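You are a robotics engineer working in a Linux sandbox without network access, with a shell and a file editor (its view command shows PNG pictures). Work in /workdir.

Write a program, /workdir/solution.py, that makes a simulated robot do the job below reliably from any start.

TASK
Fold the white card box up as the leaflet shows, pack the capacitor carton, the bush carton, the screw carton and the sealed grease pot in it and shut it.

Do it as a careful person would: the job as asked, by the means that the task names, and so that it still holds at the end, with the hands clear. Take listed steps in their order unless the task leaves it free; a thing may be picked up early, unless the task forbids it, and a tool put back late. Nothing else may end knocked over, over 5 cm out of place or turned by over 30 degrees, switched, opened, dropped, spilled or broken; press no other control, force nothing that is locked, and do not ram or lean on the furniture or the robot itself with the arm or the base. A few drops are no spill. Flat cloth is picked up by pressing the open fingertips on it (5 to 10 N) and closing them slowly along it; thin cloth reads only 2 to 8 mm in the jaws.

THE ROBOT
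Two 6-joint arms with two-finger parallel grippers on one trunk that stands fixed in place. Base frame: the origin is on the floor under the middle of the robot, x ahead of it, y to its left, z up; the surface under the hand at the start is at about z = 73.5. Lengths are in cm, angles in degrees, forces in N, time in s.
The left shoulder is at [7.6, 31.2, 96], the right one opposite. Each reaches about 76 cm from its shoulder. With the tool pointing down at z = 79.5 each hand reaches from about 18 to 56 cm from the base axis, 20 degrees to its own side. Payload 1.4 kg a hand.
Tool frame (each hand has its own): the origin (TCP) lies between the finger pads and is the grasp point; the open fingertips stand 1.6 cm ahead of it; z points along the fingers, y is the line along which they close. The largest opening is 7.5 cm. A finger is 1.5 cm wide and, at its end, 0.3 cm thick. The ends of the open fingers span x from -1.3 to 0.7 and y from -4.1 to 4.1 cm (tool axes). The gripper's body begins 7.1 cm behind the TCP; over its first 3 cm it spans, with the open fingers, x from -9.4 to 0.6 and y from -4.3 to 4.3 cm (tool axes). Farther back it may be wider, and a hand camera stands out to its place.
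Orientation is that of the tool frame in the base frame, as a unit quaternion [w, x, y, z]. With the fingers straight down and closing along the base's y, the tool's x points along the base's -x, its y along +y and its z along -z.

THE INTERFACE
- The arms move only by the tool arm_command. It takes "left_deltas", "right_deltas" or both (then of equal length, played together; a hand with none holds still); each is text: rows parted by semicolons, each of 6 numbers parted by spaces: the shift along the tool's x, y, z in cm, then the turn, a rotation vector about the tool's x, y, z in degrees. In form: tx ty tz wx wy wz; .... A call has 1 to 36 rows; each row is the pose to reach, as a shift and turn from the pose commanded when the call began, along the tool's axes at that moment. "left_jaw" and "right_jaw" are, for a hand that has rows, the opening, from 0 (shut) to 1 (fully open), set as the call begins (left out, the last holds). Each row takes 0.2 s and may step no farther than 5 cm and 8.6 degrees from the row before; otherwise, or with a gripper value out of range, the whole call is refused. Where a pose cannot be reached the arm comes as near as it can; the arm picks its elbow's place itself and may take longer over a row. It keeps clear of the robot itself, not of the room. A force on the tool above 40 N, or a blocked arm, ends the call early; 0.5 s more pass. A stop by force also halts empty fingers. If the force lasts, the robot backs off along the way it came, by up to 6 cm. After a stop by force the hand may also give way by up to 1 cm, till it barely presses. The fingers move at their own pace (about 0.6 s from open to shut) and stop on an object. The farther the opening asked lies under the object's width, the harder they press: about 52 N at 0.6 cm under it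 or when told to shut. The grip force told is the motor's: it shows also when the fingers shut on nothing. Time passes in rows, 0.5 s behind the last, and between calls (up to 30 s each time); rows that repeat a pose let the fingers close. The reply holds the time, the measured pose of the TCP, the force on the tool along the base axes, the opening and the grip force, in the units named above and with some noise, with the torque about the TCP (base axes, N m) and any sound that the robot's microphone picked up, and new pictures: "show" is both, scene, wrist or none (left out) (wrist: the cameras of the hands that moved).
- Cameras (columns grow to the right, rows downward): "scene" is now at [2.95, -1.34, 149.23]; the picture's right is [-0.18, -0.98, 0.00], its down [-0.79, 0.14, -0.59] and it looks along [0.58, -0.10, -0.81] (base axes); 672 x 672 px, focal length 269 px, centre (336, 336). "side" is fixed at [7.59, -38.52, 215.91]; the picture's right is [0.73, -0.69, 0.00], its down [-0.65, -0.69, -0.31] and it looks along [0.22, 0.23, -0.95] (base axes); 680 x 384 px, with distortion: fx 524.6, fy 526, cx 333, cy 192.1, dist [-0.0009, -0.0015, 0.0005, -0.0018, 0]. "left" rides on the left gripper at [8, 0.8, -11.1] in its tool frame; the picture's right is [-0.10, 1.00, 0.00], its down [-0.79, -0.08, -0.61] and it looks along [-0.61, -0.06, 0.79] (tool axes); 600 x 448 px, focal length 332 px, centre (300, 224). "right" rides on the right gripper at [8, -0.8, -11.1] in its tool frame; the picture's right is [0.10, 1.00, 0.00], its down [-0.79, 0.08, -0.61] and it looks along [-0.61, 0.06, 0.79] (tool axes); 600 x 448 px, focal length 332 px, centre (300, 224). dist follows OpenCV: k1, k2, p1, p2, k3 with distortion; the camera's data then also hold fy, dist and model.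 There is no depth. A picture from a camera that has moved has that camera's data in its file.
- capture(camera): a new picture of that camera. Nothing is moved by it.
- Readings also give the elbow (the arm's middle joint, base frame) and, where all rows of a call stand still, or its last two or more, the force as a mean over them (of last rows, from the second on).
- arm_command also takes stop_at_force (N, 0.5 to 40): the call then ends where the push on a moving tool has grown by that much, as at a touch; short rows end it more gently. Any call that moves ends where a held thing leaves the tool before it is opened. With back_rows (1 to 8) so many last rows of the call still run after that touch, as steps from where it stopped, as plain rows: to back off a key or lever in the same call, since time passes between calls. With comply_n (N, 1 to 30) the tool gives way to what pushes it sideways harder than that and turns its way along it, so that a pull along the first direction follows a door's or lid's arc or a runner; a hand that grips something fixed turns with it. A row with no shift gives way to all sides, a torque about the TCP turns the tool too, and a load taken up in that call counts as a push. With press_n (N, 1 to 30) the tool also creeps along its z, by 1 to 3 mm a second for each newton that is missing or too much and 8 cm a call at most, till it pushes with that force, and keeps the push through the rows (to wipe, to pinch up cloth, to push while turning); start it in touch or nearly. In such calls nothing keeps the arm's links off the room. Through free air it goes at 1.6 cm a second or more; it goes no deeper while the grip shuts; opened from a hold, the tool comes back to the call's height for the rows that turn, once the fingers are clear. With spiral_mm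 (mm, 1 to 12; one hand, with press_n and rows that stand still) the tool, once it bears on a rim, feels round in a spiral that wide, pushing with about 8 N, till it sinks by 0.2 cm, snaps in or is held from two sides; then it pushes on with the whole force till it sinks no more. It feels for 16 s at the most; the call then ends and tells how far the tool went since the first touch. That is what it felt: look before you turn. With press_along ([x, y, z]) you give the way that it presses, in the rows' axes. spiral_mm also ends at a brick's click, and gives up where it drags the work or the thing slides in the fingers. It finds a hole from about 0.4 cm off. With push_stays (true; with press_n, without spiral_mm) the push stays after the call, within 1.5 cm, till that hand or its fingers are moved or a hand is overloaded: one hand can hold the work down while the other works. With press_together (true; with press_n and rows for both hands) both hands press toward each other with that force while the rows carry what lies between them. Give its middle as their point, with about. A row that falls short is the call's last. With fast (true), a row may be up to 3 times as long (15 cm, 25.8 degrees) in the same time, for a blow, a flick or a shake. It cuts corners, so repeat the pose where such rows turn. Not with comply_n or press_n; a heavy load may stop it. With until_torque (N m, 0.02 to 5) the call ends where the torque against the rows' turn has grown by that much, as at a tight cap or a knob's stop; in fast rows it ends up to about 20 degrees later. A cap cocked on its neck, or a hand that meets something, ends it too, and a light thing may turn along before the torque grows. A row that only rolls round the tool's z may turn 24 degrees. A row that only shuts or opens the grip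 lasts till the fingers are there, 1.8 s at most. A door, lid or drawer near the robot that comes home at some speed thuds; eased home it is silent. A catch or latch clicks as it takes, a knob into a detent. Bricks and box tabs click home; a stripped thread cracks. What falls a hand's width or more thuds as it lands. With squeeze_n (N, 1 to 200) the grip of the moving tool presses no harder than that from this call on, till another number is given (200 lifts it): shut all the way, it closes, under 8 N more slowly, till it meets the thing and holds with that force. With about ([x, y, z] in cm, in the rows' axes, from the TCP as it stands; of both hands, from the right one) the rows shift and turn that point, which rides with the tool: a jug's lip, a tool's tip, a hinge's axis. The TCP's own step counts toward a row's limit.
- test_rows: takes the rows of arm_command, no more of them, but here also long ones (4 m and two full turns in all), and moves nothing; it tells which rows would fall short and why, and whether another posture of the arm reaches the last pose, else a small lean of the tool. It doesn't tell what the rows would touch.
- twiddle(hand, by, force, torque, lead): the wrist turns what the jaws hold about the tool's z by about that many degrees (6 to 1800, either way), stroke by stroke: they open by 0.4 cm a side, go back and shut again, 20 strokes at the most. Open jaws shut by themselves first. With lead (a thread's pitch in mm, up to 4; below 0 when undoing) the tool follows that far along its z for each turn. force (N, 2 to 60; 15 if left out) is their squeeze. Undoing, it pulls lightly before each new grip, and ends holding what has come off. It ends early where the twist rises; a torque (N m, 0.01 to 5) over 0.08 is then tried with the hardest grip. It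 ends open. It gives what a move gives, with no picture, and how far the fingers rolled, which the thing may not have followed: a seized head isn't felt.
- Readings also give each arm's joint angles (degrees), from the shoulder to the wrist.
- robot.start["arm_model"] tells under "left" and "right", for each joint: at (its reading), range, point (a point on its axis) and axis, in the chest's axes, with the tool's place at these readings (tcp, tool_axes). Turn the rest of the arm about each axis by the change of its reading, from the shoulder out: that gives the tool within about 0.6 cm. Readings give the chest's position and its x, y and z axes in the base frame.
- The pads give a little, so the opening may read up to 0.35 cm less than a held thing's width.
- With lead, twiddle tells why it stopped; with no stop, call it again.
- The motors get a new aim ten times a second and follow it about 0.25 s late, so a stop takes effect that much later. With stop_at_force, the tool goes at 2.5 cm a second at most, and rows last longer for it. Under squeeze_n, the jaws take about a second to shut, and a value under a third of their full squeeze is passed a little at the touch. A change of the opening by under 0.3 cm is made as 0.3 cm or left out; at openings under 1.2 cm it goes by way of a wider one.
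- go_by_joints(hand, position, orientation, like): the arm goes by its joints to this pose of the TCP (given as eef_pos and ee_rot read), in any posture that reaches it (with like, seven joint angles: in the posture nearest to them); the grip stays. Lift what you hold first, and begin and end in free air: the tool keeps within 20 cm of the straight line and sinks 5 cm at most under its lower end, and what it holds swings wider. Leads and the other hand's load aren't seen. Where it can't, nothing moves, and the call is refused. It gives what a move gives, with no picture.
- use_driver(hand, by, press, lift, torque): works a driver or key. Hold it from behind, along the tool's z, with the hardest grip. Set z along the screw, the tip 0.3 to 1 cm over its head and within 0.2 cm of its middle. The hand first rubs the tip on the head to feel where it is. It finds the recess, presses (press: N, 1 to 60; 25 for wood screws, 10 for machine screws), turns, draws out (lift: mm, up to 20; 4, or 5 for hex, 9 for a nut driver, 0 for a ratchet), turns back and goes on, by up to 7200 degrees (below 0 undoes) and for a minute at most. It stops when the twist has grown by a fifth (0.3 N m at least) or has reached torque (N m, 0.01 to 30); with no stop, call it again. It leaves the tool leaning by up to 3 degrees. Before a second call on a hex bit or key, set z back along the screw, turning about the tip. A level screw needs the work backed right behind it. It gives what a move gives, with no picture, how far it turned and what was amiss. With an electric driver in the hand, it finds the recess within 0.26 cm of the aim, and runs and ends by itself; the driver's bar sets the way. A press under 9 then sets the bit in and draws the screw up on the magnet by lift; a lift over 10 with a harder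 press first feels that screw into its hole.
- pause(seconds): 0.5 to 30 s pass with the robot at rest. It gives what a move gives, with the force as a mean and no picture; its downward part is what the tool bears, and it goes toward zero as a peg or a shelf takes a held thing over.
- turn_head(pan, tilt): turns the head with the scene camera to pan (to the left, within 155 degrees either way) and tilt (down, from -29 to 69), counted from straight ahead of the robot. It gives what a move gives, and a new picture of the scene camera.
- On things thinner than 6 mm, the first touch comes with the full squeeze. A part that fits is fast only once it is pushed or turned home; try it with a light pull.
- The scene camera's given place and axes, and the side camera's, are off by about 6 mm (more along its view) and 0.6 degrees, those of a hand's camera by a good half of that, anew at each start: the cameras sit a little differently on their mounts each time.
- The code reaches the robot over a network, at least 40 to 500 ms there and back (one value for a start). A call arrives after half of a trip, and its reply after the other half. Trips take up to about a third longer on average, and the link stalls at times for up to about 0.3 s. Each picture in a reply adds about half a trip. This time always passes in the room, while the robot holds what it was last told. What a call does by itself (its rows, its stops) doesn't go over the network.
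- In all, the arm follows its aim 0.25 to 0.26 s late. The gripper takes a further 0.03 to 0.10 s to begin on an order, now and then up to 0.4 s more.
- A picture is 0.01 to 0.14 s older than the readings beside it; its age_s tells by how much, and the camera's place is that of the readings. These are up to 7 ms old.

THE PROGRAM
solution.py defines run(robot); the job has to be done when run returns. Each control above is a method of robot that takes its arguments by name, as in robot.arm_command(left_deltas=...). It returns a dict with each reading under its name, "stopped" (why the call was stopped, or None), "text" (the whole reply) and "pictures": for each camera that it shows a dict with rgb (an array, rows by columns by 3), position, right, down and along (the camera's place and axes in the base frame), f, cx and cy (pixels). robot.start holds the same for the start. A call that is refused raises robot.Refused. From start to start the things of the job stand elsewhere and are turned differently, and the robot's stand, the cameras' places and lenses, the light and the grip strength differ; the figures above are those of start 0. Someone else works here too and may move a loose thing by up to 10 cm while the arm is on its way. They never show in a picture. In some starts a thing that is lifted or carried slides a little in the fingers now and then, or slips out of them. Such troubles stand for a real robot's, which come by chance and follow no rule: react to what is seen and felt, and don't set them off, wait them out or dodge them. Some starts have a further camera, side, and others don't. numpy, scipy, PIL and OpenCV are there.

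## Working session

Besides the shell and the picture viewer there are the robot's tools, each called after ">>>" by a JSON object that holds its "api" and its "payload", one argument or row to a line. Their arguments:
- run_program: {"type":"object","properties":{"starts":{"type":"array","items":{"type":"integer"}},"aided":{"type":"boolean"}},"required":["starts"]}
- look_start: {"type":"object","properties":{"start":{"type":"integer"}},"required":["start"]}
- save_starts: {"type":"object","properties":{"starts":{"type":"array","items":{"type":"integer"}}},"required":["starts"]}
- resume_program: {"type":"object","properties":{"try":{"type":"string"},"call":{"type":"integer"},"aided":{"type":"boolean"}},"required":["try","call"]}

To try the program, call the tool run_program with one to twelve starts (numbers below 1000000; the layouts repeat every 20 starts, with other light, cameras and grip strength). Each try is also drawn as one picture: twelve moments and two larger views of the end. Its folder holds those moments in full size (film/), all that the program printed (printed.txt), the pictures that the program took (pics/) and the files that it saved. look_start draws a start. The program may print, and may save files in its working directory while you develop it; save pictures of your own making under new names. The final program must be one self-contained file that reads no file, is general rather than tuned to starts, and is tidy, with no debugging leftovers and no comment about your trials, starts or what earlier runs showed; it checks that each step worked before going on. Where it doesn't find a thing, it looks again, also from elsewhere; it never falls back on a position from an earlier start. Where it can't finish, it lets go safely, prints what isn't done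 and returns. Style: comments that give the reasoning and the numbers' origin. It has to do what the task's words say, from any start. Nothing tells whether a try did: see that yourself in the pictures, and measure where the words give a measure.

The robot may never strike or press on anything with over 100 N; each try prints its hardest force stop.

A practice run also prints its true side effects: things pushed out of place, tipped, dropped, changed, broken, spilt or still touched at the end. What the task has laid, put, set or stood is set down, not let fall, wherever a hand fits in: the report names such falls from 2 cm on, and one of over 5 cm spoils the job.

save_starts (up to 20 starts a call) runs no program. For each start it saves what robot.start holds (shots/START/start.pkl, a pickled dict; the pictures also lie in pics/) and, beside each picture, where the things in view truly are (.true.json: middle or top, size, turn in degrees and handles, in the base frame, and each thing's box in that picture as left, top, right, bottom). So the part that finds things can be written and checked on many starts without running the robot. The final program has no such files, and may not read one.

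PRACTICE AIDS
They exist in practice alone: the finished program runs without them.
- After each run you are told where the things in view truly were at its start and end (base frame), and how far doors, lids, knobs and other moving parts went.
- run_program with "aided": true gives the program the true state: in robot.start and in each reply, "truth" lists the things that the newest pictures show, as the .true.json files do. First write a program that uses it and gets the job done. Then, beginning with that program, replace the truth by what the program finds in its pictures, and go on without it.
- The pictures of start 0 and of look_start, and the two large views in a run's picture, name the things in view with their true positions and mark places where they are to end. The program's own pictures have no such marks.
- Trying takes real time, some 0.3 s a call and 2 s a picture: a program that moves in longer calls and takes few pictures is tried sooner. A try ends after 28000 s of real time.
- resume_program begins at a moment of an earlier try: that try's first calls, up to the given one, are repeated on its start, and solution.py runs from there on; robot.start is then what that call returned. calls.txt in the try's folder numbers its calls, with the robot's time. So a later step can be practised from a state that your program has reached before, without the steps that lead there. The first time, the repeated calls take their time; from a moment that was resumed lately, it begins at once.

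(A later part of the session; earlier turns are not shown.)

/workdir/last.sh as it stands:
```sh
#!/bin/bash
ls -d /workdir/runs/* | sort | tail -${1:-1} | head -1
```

>>> {"api": "run_program", "payload": {
  "starts": [20,24,27,29,32,33,37,38],
  "aided": true
}}

```text
start 20: the program ran to its end; ended at 218 s after 107 calls; force stops 0; side effects: kb grease is still touched; kb bushes was dropped, not set down; kb screws was dropped, not set down; bush carton was let fall 10 cm into its place; screw carton was let fall 10 cm into its place; picture: runs/079_start20/film.png
truly, at the start (base frame, cm): white card box middle [50.9, -21.1, 73.6], turned 151.0 degrees; capacitor carton middle [58.8, 26.7, 75.8], turned -54.0 degrees; white card box inside top [50.8, -21.2, 73.8], turned 151.0 degrees; bush carton middle [58.0, 17.5, 75.7], turned -54.0 degrees; screw carton middle [49.8, 20.3, 75.6], turned -54.0 degrees; sealed grease pot middle [49.8, 11.7, 75.7], turned -54.0 degrees; white card box right side middle [40.6, -15.3, 73.6], turned to 0.0 degrees (shut 90.0, open 0.0); white card box right back ear middle [35.1, -25.1, 73.6], turned to 0.0 degrees (shut 90.0, open 0.0); white card box right front ear middle [46.1, -5.5, 73.6], turned to -0.0 degrees (shut 90.0, open 0.0); white card box right lid wing middle [30.5, -35.4, 73.6], turned to 0.0 degrees (shut 90.0, open 0.0); white card box back wall middle [45.3, -30.9, 73.6], turned to -0.0 degrees (shut 90.0, open 0.0); white card box front wall middle [56.4, -11.2, 73.6], turned to -0.0 degrees (shut 90.0, open 0.0); white card box wall top middle [57.9, -8.6, 73.6], turned to -0.0 degrees (shut 90.0, open 0.0); white card box inner wall middle [59.3, -6.0, 73.6], turned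 to -0.0 degrees (shut 90.0, open 0.0); white card box lid middle [40.1, -40.4, 73.6], turned to -0.0 degrees (shut 90.0, open 0.0); white card box left side middle [61.2, -26.9, 73.6], turned to -0.0 degrees (shut 90.0, open 0.0)
truly, at the end (base frame, cm): white card box middle [43.7, -20.7, 73.6], turned 154.0 degrees; capacitor carton middle [46.3, -6.3, 74.9], turned -101.0 degrees; white card box inside top [43.7, -20.8, 73.8], turned 154.0 degrees; bush carton middle [40.2, -21.9, 74.8], turned -58.0 degrees; screw carton middle [39.8, -21.7, 76.7], turned -59.0 degrees; sealed grease pot middle [30.1, 48.5, 97.5], turned 111.0 degrees; white card box lid flap middle [29.5, -49.9, 73.7], turned to 0.0 degrees (shut 90.0, open 0.0); white card box lid middle [34.1, -40.6, 73.6], turned to -0.0 degrees (shut 90.0, open 0.0); white card box right lid wing middle [24.2, -36.2, 73.6], turned to -0.0 degrees (shut 90.0, open 0.0); white card box left lid wing middle [43.6, -45.6, 73.7], turned to 0.0 degrees (shut 90.0, open 0.0); white card box back wall middle [38.8, -30.8, 73.6], turned to 0.0 degrees (shut 90.0, open 0.0); white card box right back ear middle [28.2, -25.6, 73.7], turned to 0.0 degrees (shut 90.0, open 0.0); white card box left back ear middle [49.4, -35.9, 73.7], turned to 0.1 degrees (shut 90.0, open 0.0); white card box right side middle [33.1, -15.5, 73.7], turned to 0.1 degrees (shut 90.0, open 0.0); white card box left side middle [54.4, -25.8, 73.7], turned to 0.1 degrees (shut 90.0, open 0.0)
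truly, parts that move: white card box right side turns from 90 (shut) to 0 (open) degrees: 0 at the start, 0 to 0.1 on the way, 0.1 at the end; white card box right back ear turns from 90 (shut) to 0 (open) degrees: 0 at the start, 0 to 0 on the way, 0 at the end; white card box right front ear turns from 90 (shut) to 0 (open) degrees: -0 at the start, -0 to -0 on the way, 0 at the end; white card box right lid wing turns from 90 (shut) to 0 (open) degrees: 0 at the start, 0 to 0 on the way, -0 at the end; white card box back wall turns from 90 (shut) to 0 (open) degrees: -0 at the start, -0 to -0 on the way, 0 at the end; white card box front wall turns from 90 (shut) to 0 (open) degrees: -0 at the start, -0 to -0 on the way, -0 at the end; white card box wall top turns from 90 (shut) to 0 (open) degrees: -0 at the start, -0 to -0 on the way, 0 at the end; white card box inner wall turns from 90 (shut) to 0 (open) degrees: -0 at the start, -0 to -0 on the way, 0 at the end

start 24: the program ran to its end; ended at 256 s after 139 calls; force stops 0; side effects: none; picture: runs/079_start24/film.png
truly, at the start (base frame, cm): white card box middle [32.1, -14.6, 73.6], turned -179.0 degrees; capacitor carton middle [29.1, 11.8, 75.8], turned 157.0 degrees; white card box inside top [32.1, -14.8, 73.8], turned -179.0 degrees; bush carton middle [25.0, 20.1, 75.7], turned 157.0 degrees; screw carton middle [33.4, 21.9, 75.6], turned 157.0 degrees; sealed grease pot middle [28.9, 29.3, 75.7], turned 157.0 degrees; white card box front wall middle [31.8, -3.3, 73.6], turned to -0.0 degrees (shut 90.0, open 0.0); white card box wall top middle [31.7, -0.3, 73.6], turned to -0.0 degrees (shut 90.0, open 0.0); white card box right front ear middle [20.0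, -3.6, 73.6], turned to -0.0 degrees (shut 90.0, open 0.0); white card box inner wall middle [31.7, 2.7, 73.6], turned to -0.0 degrees (shut 90.0, open 0.0); white card box right side middle [20.3, -14.9, 73.6], turned to 0.0 degrees (shut 90.0, open 0.0); spares board middle [28.8, 20.1, 74.1], turned 157.0 degrees; white card box left front ear middle [43.6, -3.1, 73.6], turned to -0.0 degrees (shut 90.0, open 0.0); white card box left side middle [43.9, -14.3, 73.6], turned to 0.0 degrees (shut 90.0, open 0.0); white card box back wall middle [32.4, -25.9, 73.6], turned to -0.0 degrees (shut 90.0, open 0.0); white card box right back ear middle [20.6, -26.1, 73.6], turned to 0.0 degrees (shut 90.0, open 0.0)
truly, at the end (base frame, cm): white card box middle [40.8, -19.3, 73.6], turned 176.0 degrees; capacitor carton middle [38.1, -4.5, 74.9], turned 26.0 degrees; white card box inside top [40.7, -19.5, 73.8], turned 176.0 degrees; bush carton middle [25.0, 20.1, 75.7], turned 157.0 degrees; screw carton middle [46.3, -4.2, 74.7], turned 40.0 degrees; sealed grease pot middle [37.6, -11.1, 74.9], turned 90.0 degrees; white card box right lid wing middle [28.3, -40.9, 73.7], turned to 0.0 degrees (shut 90.0, open 0.0); white card box lid flap middle [38.3, -51.7, 73.6], turned to 0.0 degrees (shut 90.0, open 0.0); white card box lid middle [39.1, -41.4, 73.7], turned to -0.0 degrees (shut 90.0, open 0.0); white card box right back ear middle [28.1, -29.7, 73.7], turned to 0.0 degrees (shut 90.0, open 0.0); white card box back wall middle [39.9, -30.6, 73.7], turned to 0.0 degrees (shut 90.0, open 0.0); white card box left lid wing middle [49.8, -42.6, 73.7], turned to 0.0 degrees (shut 90.0, open 0.0); spares board middle [28.8, 20.1, 74.1], turned 157.0 degrees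; white card box left back ear middle [51.7, -31.5, 73.7], turned to 0.0 degrees (shut 90.0, open 0.0); white card box right side middle [29.0, -18.4, 73.7], turned to 0.0 degrees (shut 90.0, open 0.0); white card box left side middle [52.5, -20.2, 73.7], turned to 0.0 degrees (shut 90.0, open 0.0)
truly, parts that move: white card box front wall turns from 90 (shut) to 0 (open) degrees: -0 at the start, -0 to -0 on the way, -0 at the end; white card box wall top turns from 90 (shut) to 0 (open) degrees: -0 at the start, -0 to -0 on the way, 0 at the end; white card box right front ear turns from 90 (shut) to 0 (open) degrees: -0 at the start, -0 to -0 on the way, 0 at the end; white card box inner wall turns from 90 (shut) to 0 (open) degrees: -0 at the start, -0 to -0 on the way, -0 at the end; white card box right side turns from 90 (shut) to 0 (open) degrees: 0 at the start, 0 to 0 on the way, 0 at the end; white card box left front ear turns from 90 (shut) to 0 (open) degrees: -0 at the start, -0 to -0 on the way, 0 at the end; white card box left side turns from 90 (shut) to 0 (open) degrees: 0 at the start, 0 to 0 on the way, 0 at the end; white card box back wall turns from 90 (shut) to 0 (open) degrees: -0 at the start, -0 to -0 on the way, 0 at the end

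start 27: the program ran to its end; ended at 167 s after 86 calls; force stops 0; side effects: none; picture: runs/079_start27/film.png
truly, at the start (base frame, cm): white card box middle [45.7, -11.3, 73.6], turned -168.0 degrees; capacitor carton middle [35.4, 13.9, 75.8], turned 93.0 degrees; white card box inside top [45.8, -11.5, 73.8], turned -168.0 degrees; bush carton middle [41.1, 21.1, 75.7], turned 93.0 degrees; screw carton middle [46.4, 14.4, 75.6], turned 93.0 degrees; sealed grease pot middle [51.1, 21.6, 75.7], turned 93.0 degrees; white card box right front ear middle [31.8, -2.8, 73.6], turned to -0.0 degrees (shut 90.0, open 0.0); white card box right side middle [34.2, -13.8, 73.6], turned to 0.0 degrees (shut 90.0, open 0.0); spares board middle [42.8, 17.7, 74.1], turned 93.0 degrees; white card box front wall middle [43.3, -0.3, 73.6], turned to -0.0 degrees (shut 90.0, open 0.0); white card box wall top middle [42.7, 2.7, 73.6], turned to -0.0 degrees (shut 90.0, open 0.0); white card box right back ear middle [36.6, -24.8, 73.6], turned to 0.0 degrees (shut 90.0, open 0.0); white card box inner wall middle [42.1, 5.5, 73.6], turned to -0.0 degrees (shut 90.0, open 0.0); white card box back wall middle [48.1, -22.4, 73.6], turned to -0.0 degrees (shut 90.0, open 0.0); white card box left front ear middle [54.9, 2.2, 73.6], turned to -0.0 degrees (shut 90.0, open 0.0); white card box left side middle [57.3, -8.8, 73.6], turned to 0.0 degrees (shut 90.0, open 0.0)
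truly, at the end (base frame, cm): white card box middle [43.2, -17.8, 73.6], turned -166.0 degrees; capacitor carton middle [36.0, -4.8, 74.9], turned 29.0 degrees; white card box inside top [43.2, -18.0, 73.8], turned -166.0 degrees; bush carton middle [37.0, -11.5, 74.8], turned 28.0 degrees; screw carton middle [43.7, -2.8, 74.7], turned 44.0 degrees; sealed grease pot middle [37.9, -11.2, 76.9], turned 161.0 degrees; white card box right lid wing middle [38.1, -42.2, 73.7], turned to 0.0 degrees (shut 90.0, open 0.0); white card box right back ear middle [34.4, -31.5, 73.7], turned to 0.0 degrees (shut 90.0, open 0.0); white card box lid middle [48.4, -39.3, 73.6], turned to -0.0 degrees (shut 90.0, open 0.0); white card box lid flap middle [50.9, -49.3, 73.6], turned to 0.0 degrees (shut 90.0, open 0.0); white card box back wall middle [45.9, -28.8, 73.7], turned to 0.0 degrees (shut 90.0, open 0.0); white card box right side middle [31.7, -20.6, 73.7], turned to 0.0 degrees (shut 90.0, open 0.0); white card box left lid wing middle [59.0, -37.1, 73.7], turned to 0.0 degrees (shut 90.0, open 0.0); spares board middle [42.8, 17.7, 74.1], turned 93.0 degrees; white card box left back ear middle [57.3, -25.9, 73.7], turned to 0.0 degrees (shut 90.0, open 0.0)
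truly, parts that move: white card box right front ear turns from 90 (shut) to 0 (open) degrees: -0 at the start, -0 to -0 on the way, 0 at the end; white card box right side turns from 90 (shut) to 0 (open) degrees: 0 at the start, 0 to 0 on the way, 0 at the end; white card box front wall turns from 90 (shut) to 0 (open) degrees: -0 at the start, -0 to -0 on the way, -0 at the end; white card box wall top turns from 90 (shut) to 0 (open) degrees: -0 at the start, -0 to -0 on the way, 0 at the end; white card box right back ear turns from 90 (shut) to 0 (open) degrees: 0 at the start, 0 to 0 on the way, 0 at the end; white card box inner wall turns from 90 (shut) to 0 (open) degrees: -0 at the start, -0 to -0 on the way, -0 at the end; white card box back wall turns from 90 (shut) to 0 (open) degrees: -0 at the start, -0 to -0 on the way, 0 at the end; white card box left front ear turns from 90 (shut) to 0 (open) degrees: -0 at the start, -0 to -0 on the way, 0 at the end

start 29: the program ran to its end; ended at 200 s after 106 calls; force stops 0; side effects: none; picture: runs/079_start29/film.png
truly, at the start (base frame, cm): white card box middle [40.3, -24.7, 73.6], turned -142.0 degrees; capacitor carton middle [38.6, 25.1, 75.8], turned 16.0 degrees; white card box inside top [40.5, -24.8, 73.8], turned -142.0 degrees; bush carton middle [47.0, 21.3, 75.7], turned 16.0 degrees; screw carton middle [41.7, 14.6, 75.6], turned 16.0 degrees; sealed grease pot middle [49.8, 11.7, 75.7], turned 16.0 degrees; white card box inner wall middle [29.6, -11.1, 73.6], turned to -0.0 degrees (shut 90.0, open 0.0); white card box wall top middle [31.4, -13.4, 73.6], turned to -0.0 degrees (shut 90.0, open 0.0); white card box front wall middle [33.3, -15.8,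 73.6], turned to -0.0 degrees (shut 90.0, open 0.0); white card box left front ear middle [42.6, -8.5, 73.6], turned to -0.0 degrees (shut 90.0, open 0.0); white card box right front ear middle [24.1, -23.2, 73.6], turned to -0.0 degrees (shut 90.0, open 0.0); white card box left side middle [49.6, -17.3, 73.6], turned to 0.0 degrees (shut 90.0, open 0.0); white card box right side middle [31.1, -32.0, 73.6], turned to 0.0 degrees (shut 90.0, open 0.0); white card box back wall middle [47.4, -33.5, 73.6], turned to -0.0 degrees (shut 90.0, open 0.0); white card box left back ear middle [56.6, -26.1, 73.6], turned to 0.0 degrees (shut 90.0, open 0.0); white card box right back ear middle [38.1, -40.8, 73.6], turned to 0.0 degrees (shut 90.0, open 0.0)
truly, at the end (base frame, cm): white card box middle [40.6, -20.9, 73.6], turned -143.0 degrees; capacitor carton middle [28.6, -11.8, 74.9], turned -143.0 degrees; white card box inside top [40.7, -21.0, 73.8], turned -143.0 degrees; bush carton middle [32.4, -18.1, 74.8], turned -90.0 degrees; screw carton middle [34.8, -6.9, 74.7], turned -141.0 degrees; sealed grease pot middle [38.6, -12.1, 74.9], turned -75.0 degrees; white card box right back ear middle [38.1, -37.0, 73.7], turned to 0.0 degrees (shut 90.0, open 0.0); white card box right lid wing middle [45.7, -45.3, 73.7], turned to 0.0 degrees (shut 90.0, open 0.0); white card box right side middle [31.2, -28.1, 73.7], turned to 0.0 degrees (shut 90.0, open 0.0); white card box back wall middle [47.5, -29.9, 73.6], turned to -0.0 degrees (shut 90.0, open 0.0); white card box lid middle [54.0, -38.5, 73.6], turned to -0.0 degrees (shut 90.0, open 0.0); white card box right front ear middle [24.4, -19.1, 73.7], turned to 0.0 degrees (shut 90.0, open 0.0); spares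 board middle [44.1, 18.9, 74.1], turned 16.0 degrees; white card box lid flap middle [60.3, -46.7, 73.6], turned to 0.0 degrees (shut 90.0, open 0.0); white card box front wall middle [33.8, -11.9, 73.6], turned to 0.0 degrees (shut 90.0, open 0.0)
truly, parts that move: white card box inner wall turns from 90 (shut) to 0 (open) degrees: -0 at the start, -0 to -0 on the way, 0 at the end; white card box wall top turns from 90 (shut) to 0 (open) degrees: -0 at the start, -0 to -0 on the way, -0 at the end; white card box front wall turns from 90 (shut) to 0 (open) degrees: -0 at the start, -0 to -0 on the way, 0 at the end; white card box left front ear turns from 90 (shut) to 0 (open) degrees: -0 at the start, -0 to -0 on the way, 0 at the end; white card box right front ear turns from 90 (shut) to 0 (open) degrees: -0 at the start, -0 to -0 on the way, 0 at the end; white card box left side turns from 90 (shut) to 0 (open) degrees: 0 at the start, 0 to 0 on the way, 0 at the end; white card box right side turns from 90 (shut) to 0 (open) degrees: 0 at the start, 0 to 0 on the way, 0 at the end; white card box back wall turns from 90 (shut) to 0 (open) degrees: -0 at the start, -0 to -0 on the way, -0 at the end

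start 32: the program ran to its end; ended at 183 s after 97 calls; force stops 1, the hardest at 40 N; side effects: kb grease is still touched; picture: runs/079_start32/film.png
truly, at the start (base frame, cm): white card box middle [25.9, -14.9, 73.6], turned 175.0 degrees; capacitor carton middle [33.6, 30.2, 75.8], turned -16.0 degrees; white card box inside top [25.9, -15.1, 73.8], turned 175.0 degrees; bush carton middle [38.7, 22.5, 75.7], turned -16.0 degrees; screw carton middle [30.6, 19.6, 75.6], turned -16.0 degrees; sealed grease pot middle [36.0, 12.9, 75.7], turned -16.0 degrees; spares board middle [35.0, 22.0, 74.1], turned -16.0 degrees; white card box front wall middle [26.9, -3.6, 73.6], turned to -0.0 degrees (shut 90.0, open 0.0); white card box wall top middle [27.2, -0.6, 73.6], turned to -0.0 degrees (shut 90.0, open 0.0); white card box inner wall middle [27.5, 2.3, 73.6], turned to -0.0 degrees (shut 90.0, open 0.0); white card box left front ear middle [38.7, -4.8, 73.6], turned to -0.0 degrees (shut 90.0, open 0.0); white card box left side middle [37.6, -16.0, 73.6], turned to -0.0 degrees (shut 90.0, open 0.0); white card box right side middle [14.1, -13.8, 73.6], turned to -0.0 degrees (shut 90.0, open 0.0); white card box back wall middle [24.8, -26.2, 73.6], turned to -0.0 degrees (shut 90.0, open 0.0); white card box left back ear middle [36.6, -27.2, 73.6], turned to 0.0 degrees (shut 90.0, open 0.0); white card box right back ear middle [13.1, -25.0, 73.6], turned to 0.0 degrees (shut 90.0, open 0.0)
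truly, at the end (base frame, cm): white card box middle [36.1, -19.2, 73.7], turned 169.0 degrees; capacitor carton middle [35.1, -4.2, 74.9], turned -146.0 degrees; white card box inside top [36.1, -19.4, 73.8], turned 169.0 degrees; bush carton middle [33.4, -10.5, 74.8], turned -161.0 degrees; screw carton middle [43.1, -5.5, 74.7], turned -147.0 degrees; sealed grease pot middle [29.5, 47.7, 97.5], turned 156.0 degrees; white card box lid flap middle [29.8, -51.1, 73.6], turned to 0.0 degrees (shut 90.0, open 0.0); white card box lid middle [31.8, -41.0, 73.6], turned to 0.0 degrees (shut 90.0, open 0.0); white card box right lid wing middle [21.2, -39.2, 73.7], turned to 0.0 degrees (shut 90.0, open 0.0); white card box left lid wing middle [42.3, -43.4, 73.7], turned to 0.0 degrees (shut 90.0, open 0.0); white card box back wall middle [33.9, -30.4, 73.7], turned to -0.0 degrees (shut 90.0, open 0.0); white card box right back ear middle [22.3, -28.0, 73.7], turned to 0.0 degrees (shut 90.0, open 0.0); white card box left back ear middle [45.5, -32.5, 73.7], turned to 0.0 degrees (shut 90.0, open 0.0); spares board middle [35.0, 22.0, 74.1], turned -16.0 degrees; white card box right side middle [24.5, -17.0, 73.7], turned to 0.0 degrees (shut 90.0, open 0.0); white card box left side middle [47.7, -21.5, 73.7], turned to 0.0 degrees (shut 90.0, open 0.0)
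truly, parts that move: white card box front wall turns from 90 (shut) to 0 (open) degrees: -0 at the start, -0 to -0 on the way, -0 at the end; white card box wall top turns from 90 (shut) to 0 (open) degrees: -0 at the start, -0 to -0 on the way, 0 at the end; white card box inner wall turns from 90 (shut) to 0 (open) degrees: -0 at the start, -0 to -0 on the way, -0 at the end; white card box left front ear turns from 90 (shut) to 0 (open) degrees: -0 at the start, -0 to -0 on the way, 0 at the end; white card box left side turns from 90 (shut) to 0 (open) degrees: -0 at the start, -0 to -0 on the way, 0 at the end; white card box right side turns from 90 (shut) to 0 (open) degrees: -0 at the start, -0 to -0 on the way, 0 at the end; white card box back wall turns from 90 (shut) to 0 (open) degrees: -0 at the start, -0 to -0 on the way, -0 at the end; white card box left back ear turns from 90 (shut) to 0 (open) degrees: 0 at the start, 0 to 0 on the way, 0 at the end

start 33: the program ran to its end; ended at 225 s after 96 calls; force stops 0; side effects: none; picture: runs/079_start33/film.png
truly, at the start (base frame, cm): white card box middle [33.8, -3.3, 73.6], turned -161.0 degrees; capacitor carton middle [43.5, 39.3, 75.8], turned -40.0 degrees; white card box inside top [33.9, -3.5, 73.8], turned -161.0 degrees; bush carton middle [45.1, 30.2, 75.7], turned -40.0 degrees; screw carton middle [36.5, 30.9, 75.6], turned -40.0 degrees; sealed grease pot middle [38.6, 22.5, 75.7], turned -40.0 degrees; white card box right side middle [22.6, -7.1, 73.6], turned to 0.0 degrees (shut 90.0, open 0.0); white card box front wall middle [30.2, 7.4, 73.6], turned to -0.0 degrees (shut 90.0, open 0.0); white card box right front ear middle [19.1, 3.6, 73.6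], turned to -0.0 degrees (shut 90.0, open 0.0); white card box wall top middle [29.3, 10.2, 73.6], turned to -0.0 degrees (shut 90.0, open 0.0); white card box inner wall middle [28.4, 13.0, 73.6], turned to -0.0 degrees (shut 90.0, open 0.0); white card box back wall middle [37.4, -14.1, 73.6], turned to -0.0 degrees (shut 90.0, open 0.0); white card box right back ear middle [26.2, -17.8, 73.6], turned to 0.0 degrees (shut 90.0, open 0.0); white card box left side middle [45.0, 0.4, 73.6], turned to 0.0 degrees (shut 90.0, open 0.0); white card box left front ear middle [41.5, 11.1, 73.6], turned to -0.0 degrees (shut 90.0, open 0.0); spares board middle [41.4, 31.3, 74.1], turned -40.0 degrees
truly, at the end (base frame, cm): white card box middle [40.1, -19.0, 73.7], turned -163.0 degrees; capacitor carton middle [32.4, -6.3, 74.9], turned -148.0 degrees; white card box inside top [40.1, -19.2, 73.8], turned -163.0 degrees; bush carton middle [33.8, -12.7, 74.8], turned -148.0 degrees; screw carton middle [40.1, -3.7, 74.7], turned -149.0 degrees; sealed grease pot middle [41.4, -10.0, 74.9], turned -73.0 degrees; white card box right lid wing middle [36.2, -43.6, 73.7], turned to 0.0 degrees (shut 90.0, open 0.0); white card box right back ear middle [32.0, -33.2, 73.7], turned to 0.0 degrees (shut 90.0, open 0.0); spares board middle [41.4, 31.3, 74.1], turned -40.0 degrees; white card box lid middle [46.4, -40.2, 73.6], turned to 0.0 degrees (shut 90.0, open 0.0); white card box lid flap middle [49.4, -50.1, 73.7], turned to 0.0 degrees (shut 90.0, open 0.0); white card box back wall middle [43.3, -29.8, 73.7], turned to -0.0 degrees (shut 90.0, open 0.0); white card box right side middle [28.7, -22.4, 73.7], turned to 0.0 degrees (shut 90.0, open 0.0); white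 card box left lid wing middle [56.8, -37.4, 73.7], turned to 0.0 degrees (shut 90.0, open 0.0); white card box left back ear middle [54.6, -26.4, 73.7], turned to 0.0 degrees (shut 90.0, open 0.0); white card box right front ear middle [25.5, -11.6, 73.7], turned to 0.0 degrees (shut 90.0, open 0.0)
truly, parts that move: white card box right side turns from 90 (shut) to 0 (open) degrees: 0 at the start, 0 to 0 on the way, 0 at the end; white card box front wall turns from 90 (shut) to 0 (open) degrees: -0 at the start, -0 to -0 on the way, -0 at the end; white card box right front ear turns from 90 (shut) to 0 (open) degrees: -0 at the start, -0 to -0 on the way, 0 at the end; white card box wall top turns from 90 (shut) to 0 (open) degrees: -0 at the start, -0 to -0 on the way, 0 at the end; white card box inner wall turns from 90 (shut) to 0 (open) degrees: -0 at the start, -0 to -0 on the way, 0 at the end; white card box back wall turns from 90 (shut) to 0 (open) degrees: -0 at the start, -0 to -0 on the way, -0 at the end; white card box right back ear turns from 90 (shut) to 0 (open) degrees: 0 at the start, 0 to 0 on the way, 0 at the end; white card box left side turns from 90 (shut) to 0 (open) degrees: 0 at the start, 0 to 0 on the way, 0 at the end

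start 37: the program ran to its end; ended at 200 s after 103 calls; force stops 0; side effects: none; picture: runs/079_start37/film.png
truly, at the start (base frame, cm): white card box middle [33.2, -7.6, 73.6], turned 175.0 degrees; capacitor carton middle [36.4, 35.3, 75.8], turned 11.0 degrees; white card box inside top [33.2, -7.7, 73.8], turned 175.0 degrees; bush carton middle [44.5, 30.8, 75.7], turned 11.0 degrees; screw carton middle [38.6, 24.5, 75.6], turned 11.0 degrees; sealed grease pot middle [46.4, 21.0, 75.7], turned 11.0 degrees; white card box right side middle [21.5, -6.5, 73.6], turned to 0.0 degrees (shut 90.0, open 0.0); white card box right front ear middle [22.5, 4.7, 73.6], turned to -0.0 degrees (shut 90.0, open 0.0); white card box front wall middle [34.3, 3.7, 73.6], turned to -0.0 degrees (shut 90.0, open 0.0); white card box wall top middle [34.6, 6.7, 73.6], turned to -0.0 degrees (shut 90.0, open 0.0); spares board middle [41.3, 28.6, 74.1], turned 11.0 degrees; white card box inner wall middle [34.8, 9.6, 73.6], turned to -0.0 degrees (shut 90.0, open 0.0); white card box right back ear middle [20.4, -17.7, 73.6], turned to 0.0 degrees (shut 90.0, open 0.0); white card box back wall middle [32.2, -18.8, 73.6], turned to -0.0 degrees (shut 90.0, open 0.0); white card box left side middle [45.0, -8.7, 73.6], turned to 0.0 degrees (shut 90.0, open 0.0); white card box left front ear middle [46.0, 2.5, 73.6], turned to -0.0 degrees (shut 90.0, open 0.0)
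truly, at the end (base frame, cm): white card box middle [34.7, -17.5, 73.7], turned 171.0 degrees; capacitor carton middle [33.1, -2.7, 74.9], turned -142.0 degrees; white card box inside top [34.7, -17.7, 73.8], turned 171.0 degrees; bush carton middle [31.7, -9.1, 74.8], turned -114.0 degrees; screw carton middle [41.7, -3.3, 74.7], turned -144.0 degrees; sealed grease pot middle [40.3, -9.6, 74.9], turned -12.0 degrees; white card box lid flap middle [29.7, -49.6, 73.6], turned to 0.0 degrees (shut 90.0, open 0.0); white card box lid middle [31.3, -39.3, 73.6], turned to 0.0 degrees (shut 90.0, open 0.0); white card box right lid wing middle [20.6, -38.0, 73.7], turned to 0.0 degrees (shut 90.0, open 0.0); white card box left lid wing middle [41.9, -41.4, 73.7], turned to 0.0 degrees (shut 90.0, open 0.0); white card box back wall middle [33.0, -28.7, 73.7], turned to -0.0 degrees (shut 90.0, open 0.0); white card box right back ear middle [21.3, -26.8, 73.7], turned to 0.0 degrees (shut 90.0, open 0.0); spares board middle [41.3, 28.6, 74.1], turned 11.0 degrees; white card box left back ear middle [44.6, -30.4, 73.7], turned to 0.0 degrees (shut 90.0, open 0.0); white card box right side middle [23.1, -15.6, 73.7], turned to 0.0 degrees (shut 90.0, open 0.0); white card box left side middle [46.4, -19.3, 73.7], turned to 0.0 degrees (shut 90.0, open 0.0)
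truly, parts that move: white card box right side turns from 90 (shut) to 0 (open) degrees: 0 at the start, 0 to 0 on the way, 0 at the end; white card box right front ear turns from 90 (shut) to 0 (open) degrees: -0 at the start, -0 to -0 on the way, 0 at the end; white card box front wall turns from 90 (shut) to 0 (open) degrees: -0 at the start, -0 to -0 on the way, 0 at the end; white card box wall top turns from 90 (shut) to 0 (open) degrees: -0 at the start, -0 to -0 on the way, 0 at the end; white card box inner wall turns from 90 (shut) to 0 (open) degrees: -0 at the start, -0 to -0 on the way, -0 at the end; white card box right back ear turns from 90 (shut) to 0 (open) degrees: 0 at the start, 0 to 0 on the way, 0 at the end; white card box back wall turns from 90 (shut) to 0 (open) degrees: -0 at the start, -0 to -0 on the way, -0 at the end; white card box left side turns from 90 (shut) to 0 (open) degrees: 0 at the start, 0 to 0 on the way, 0 at the end

start 38: the program ran to its end; ended at 220 s after 97 calls; force stops 0; side effects: kb bushes was dropped, not set down; kb capacitor was dropped, not set down; kb screws was dropped, not set down; capacitor carton was let fall 11 cm into its place; bush carton was let fall 12 cm into its place; screw carton was let fall 9 cm into its place; picture: runs/079_start38/film.png
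truly, at the start (base frame, cm): white card box middle [48.2, -23.5, 73.6], turned -142.0 degrees; capacitor carton middle [56.1, 23.3, 75.8], turned 1.0 degrees; white card box inside top [48.3, -23.6, 73.8], turned -142.0 degrees; bush carton middle [63.2, 17.4, 75.7], turned 1.0 degrees; screw carton middle [56.2, 12.3, 75.6], turned 1.0 degrees; sealed grease pot middle [63.3, 7.4, 75.7], turned 1.0 degrees; white card box inner wall middle [37.6, -9.9, 73.6], turned to -0.0 degrees (shut 90.0, open 0.0); white card box wall top middle [39.4, -12.2, 73.6], turned to -0.0 degrees (shut 90.0, open 0.0); white card box right front ear middle [32.0, -21.9, 73.6], turned to -0.0 degrees (shut 90.0, open 0.0); white card box front wall middle [41.3, -14.6, 73.6], turned to -0.0 degrees (shut 90.0, open 0.0); spares board middle [59.7, 15.9, 74.1], turned 1.0 degrees; white card box left front ear middle [50.6, -7.4, 73.6], turned to -0.0 degrees (shut 90.0, open 0.0); white card box right side middle [38.9, -30.8, 73.6], turned to 0.0 degrees (shut 90.0, open 0.0); white card box left side middle [57.5, -16.2, 73.6], turned to 0.0 degrees (shut 90.0, open 0.0)
truly, at the end (base frame, cm): white card box middle [43.6, -21.0, 73.6], turned -141.0 degrees; capacitor carton middle [44.5, -25.7, 74.9], turned -18.0 degrees; white card box inside top [43.7, -21.2, 73.8], turned -141.0 degrees; bush carton middle [42.8, -30.4, 74.8], turned -5.0 degrees; screw carton middle [42.6, -26.7, 76.9], turned -18.0 degrees; sealed grease pot middle [42.2, -13.0, 74.9], turned -90.0 degrees; white card box right back ear middle [41.5, -37.2, 73.7], turned to 0.0 degrees (shut 90.0, open 0.0); white card box right side middle [34.4, -28.4, 73.7], turned to 0.0 degrees (shut 90.0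, open 0.0); white card box right lid wing middle [49.3, -45.3, 73.7], turned to 0.0 degrees (shut 90.0, open 0.0); white card box right front ear middle [27.4, -19.6, 73.7], turned to 0.0 degrees (shut 90.0, open 0.0); white card box back wall middle [50.7, -29.9, 73.7], turned to 0.0 degrees (shut 90.0, open 0.0); white card box lid middle [57.5, -38.3, 73.7], turned to -0.0 degrees (shut 90.0, open 0.0); white card box lid flap middle [63.9, -46.4, 73.7], turned to 0.0 degrees (shut 90.0, open 0.0); white card box front wall middle [36.5, -12.2, 73.7], turned to 0.0 degrees (shut 90.0, open 0.0)
truly, parts that move: white card box inner wall turns from 90 (shut) to 0 (open) degrees: -0 at the start, -0 to -0 on the way, -0 at the end; white card box wall top turns from 90 (shut) to 0 (open) degrees: -0 at the start, -0 to -0 on the way, -0 at the end; white card box right front ear turns from 90 (shut) to 0 (open) degrees: -0 at the start, -0 to -0 on the way, 0 at the end; white card box front wall turns from 90 (shut) to 0 (open) degrees: -0 at the start, -0 to -0 on the way, 0 at the end; white card box left front ear turns from 90 (shut) to 0 (open) degrees: -0 at the start, -0 to -0 on the way, 0 at the end; white card box right side turns from 90 (shut) to 0 (open) degrees: 0 at the start, 0 to 0 on the way, 0 at the end; white card box left side turns from 90 (shut) to 0 (open) degrees: 0 at the start, 0 to 0.2 on the way, 0.2 at the end; white card box right back ear turns from 90 (shut) to 0 (open) degrees: 0 at the start, 0 to 0 on the way, 0 at the end
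```

```bash
cd /workdir && wc -l src/*.py && cat b.sh log.sh r.sh && cat exp/i1.py
```

```text
   28 src/a_head.py
   50 src/b_kin.py
   38 src/c_model.py
  113 src/d_vis.py
   92 src/d_wroom.py
  197 src/e_cell.py
  137 src/f_place.py
  123 src/g_pinch.py
   49 src/h_ears.py
   73 src/i_front.py
  226 src/j_pack.py
   87 src/k_lid.py
   65 src/z_dev.py
 1278 total
#!/bin/bash
cd /workdir; cat src/[a-y]_*.py src/z_dev.py "$@" > solution.py; python3 -m py_compile solution.py; cat src/[a-y]_*.py > lib2.py
#!/bin/bash
# log.sh [run prefix]
if [ -n "$1" ]; then D=$(ls -d /workdir/runs/$1* | head -1); else D=$(/workdir/last.sh); fi
sed -E 's/ [a-z]+=-?0\b//g; s/ boxerr/ e/; s/; the commanded pose.*//; s/stopped in //' $D/log.txt | sed -E "s/hand out of reach, approached as far as the arm can/OOR/; s/the arm would //" | cut -c1-${W:-190} | awk "/^   !/{n++; if(n>3) next; print; next} {n=0; print}"
#!/bin/bash
# r.sh <run prefix> <call> files... : build a solution that resumes with the estimate kept at that call
cd /workdir; D=$(ls -d runs/$1*); N=$2; shift; shift
python3 - <<P
import pickle
import os
open('tmp/kept.py','w').write('KEPT = %r\nRESUME = $N\nTABLEMAP = %r\n' % (open('$D/k%03d.pkl' % $N,'rb').read(), open('$D/table.z','rb').read() if os.path.exists('$D/table.z') else None))
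P
./b.sh tmp/kept.py "$@"
def run(robot):
    c = Cell(robot); c.allow = 3
    survey(c); calibrate(c, 'right')
    place(c, V(42, -20, 0), [[(-16.5, y) for y in (-4, 0, 4)]])
    park(c, 'right'); calibrate(c, 'left')
    for v in ITEMS.values(): v[2][1] -= 12
    class P(Packer):
        def clearance(s, points, name):
            return Packer.clearance(s, np.vstack([points[abs((abs(points[:, :2]) - (9.15, 8.4)).max(1)) > 1.4], [[0, 60, 0]]]), name)
        def is_packed(s, name):
            s.search(name); return np.linalg.norm(s.known[name].in_box_frame(c)[0] - V(0, -12, 0)) < 8
    p = P(c)
    for name in ITEMS:
        try: p.pack(name)
        except Trouble as t: print('TROUBLE', t)
    park(c, 'left'); p.look('scene')
```

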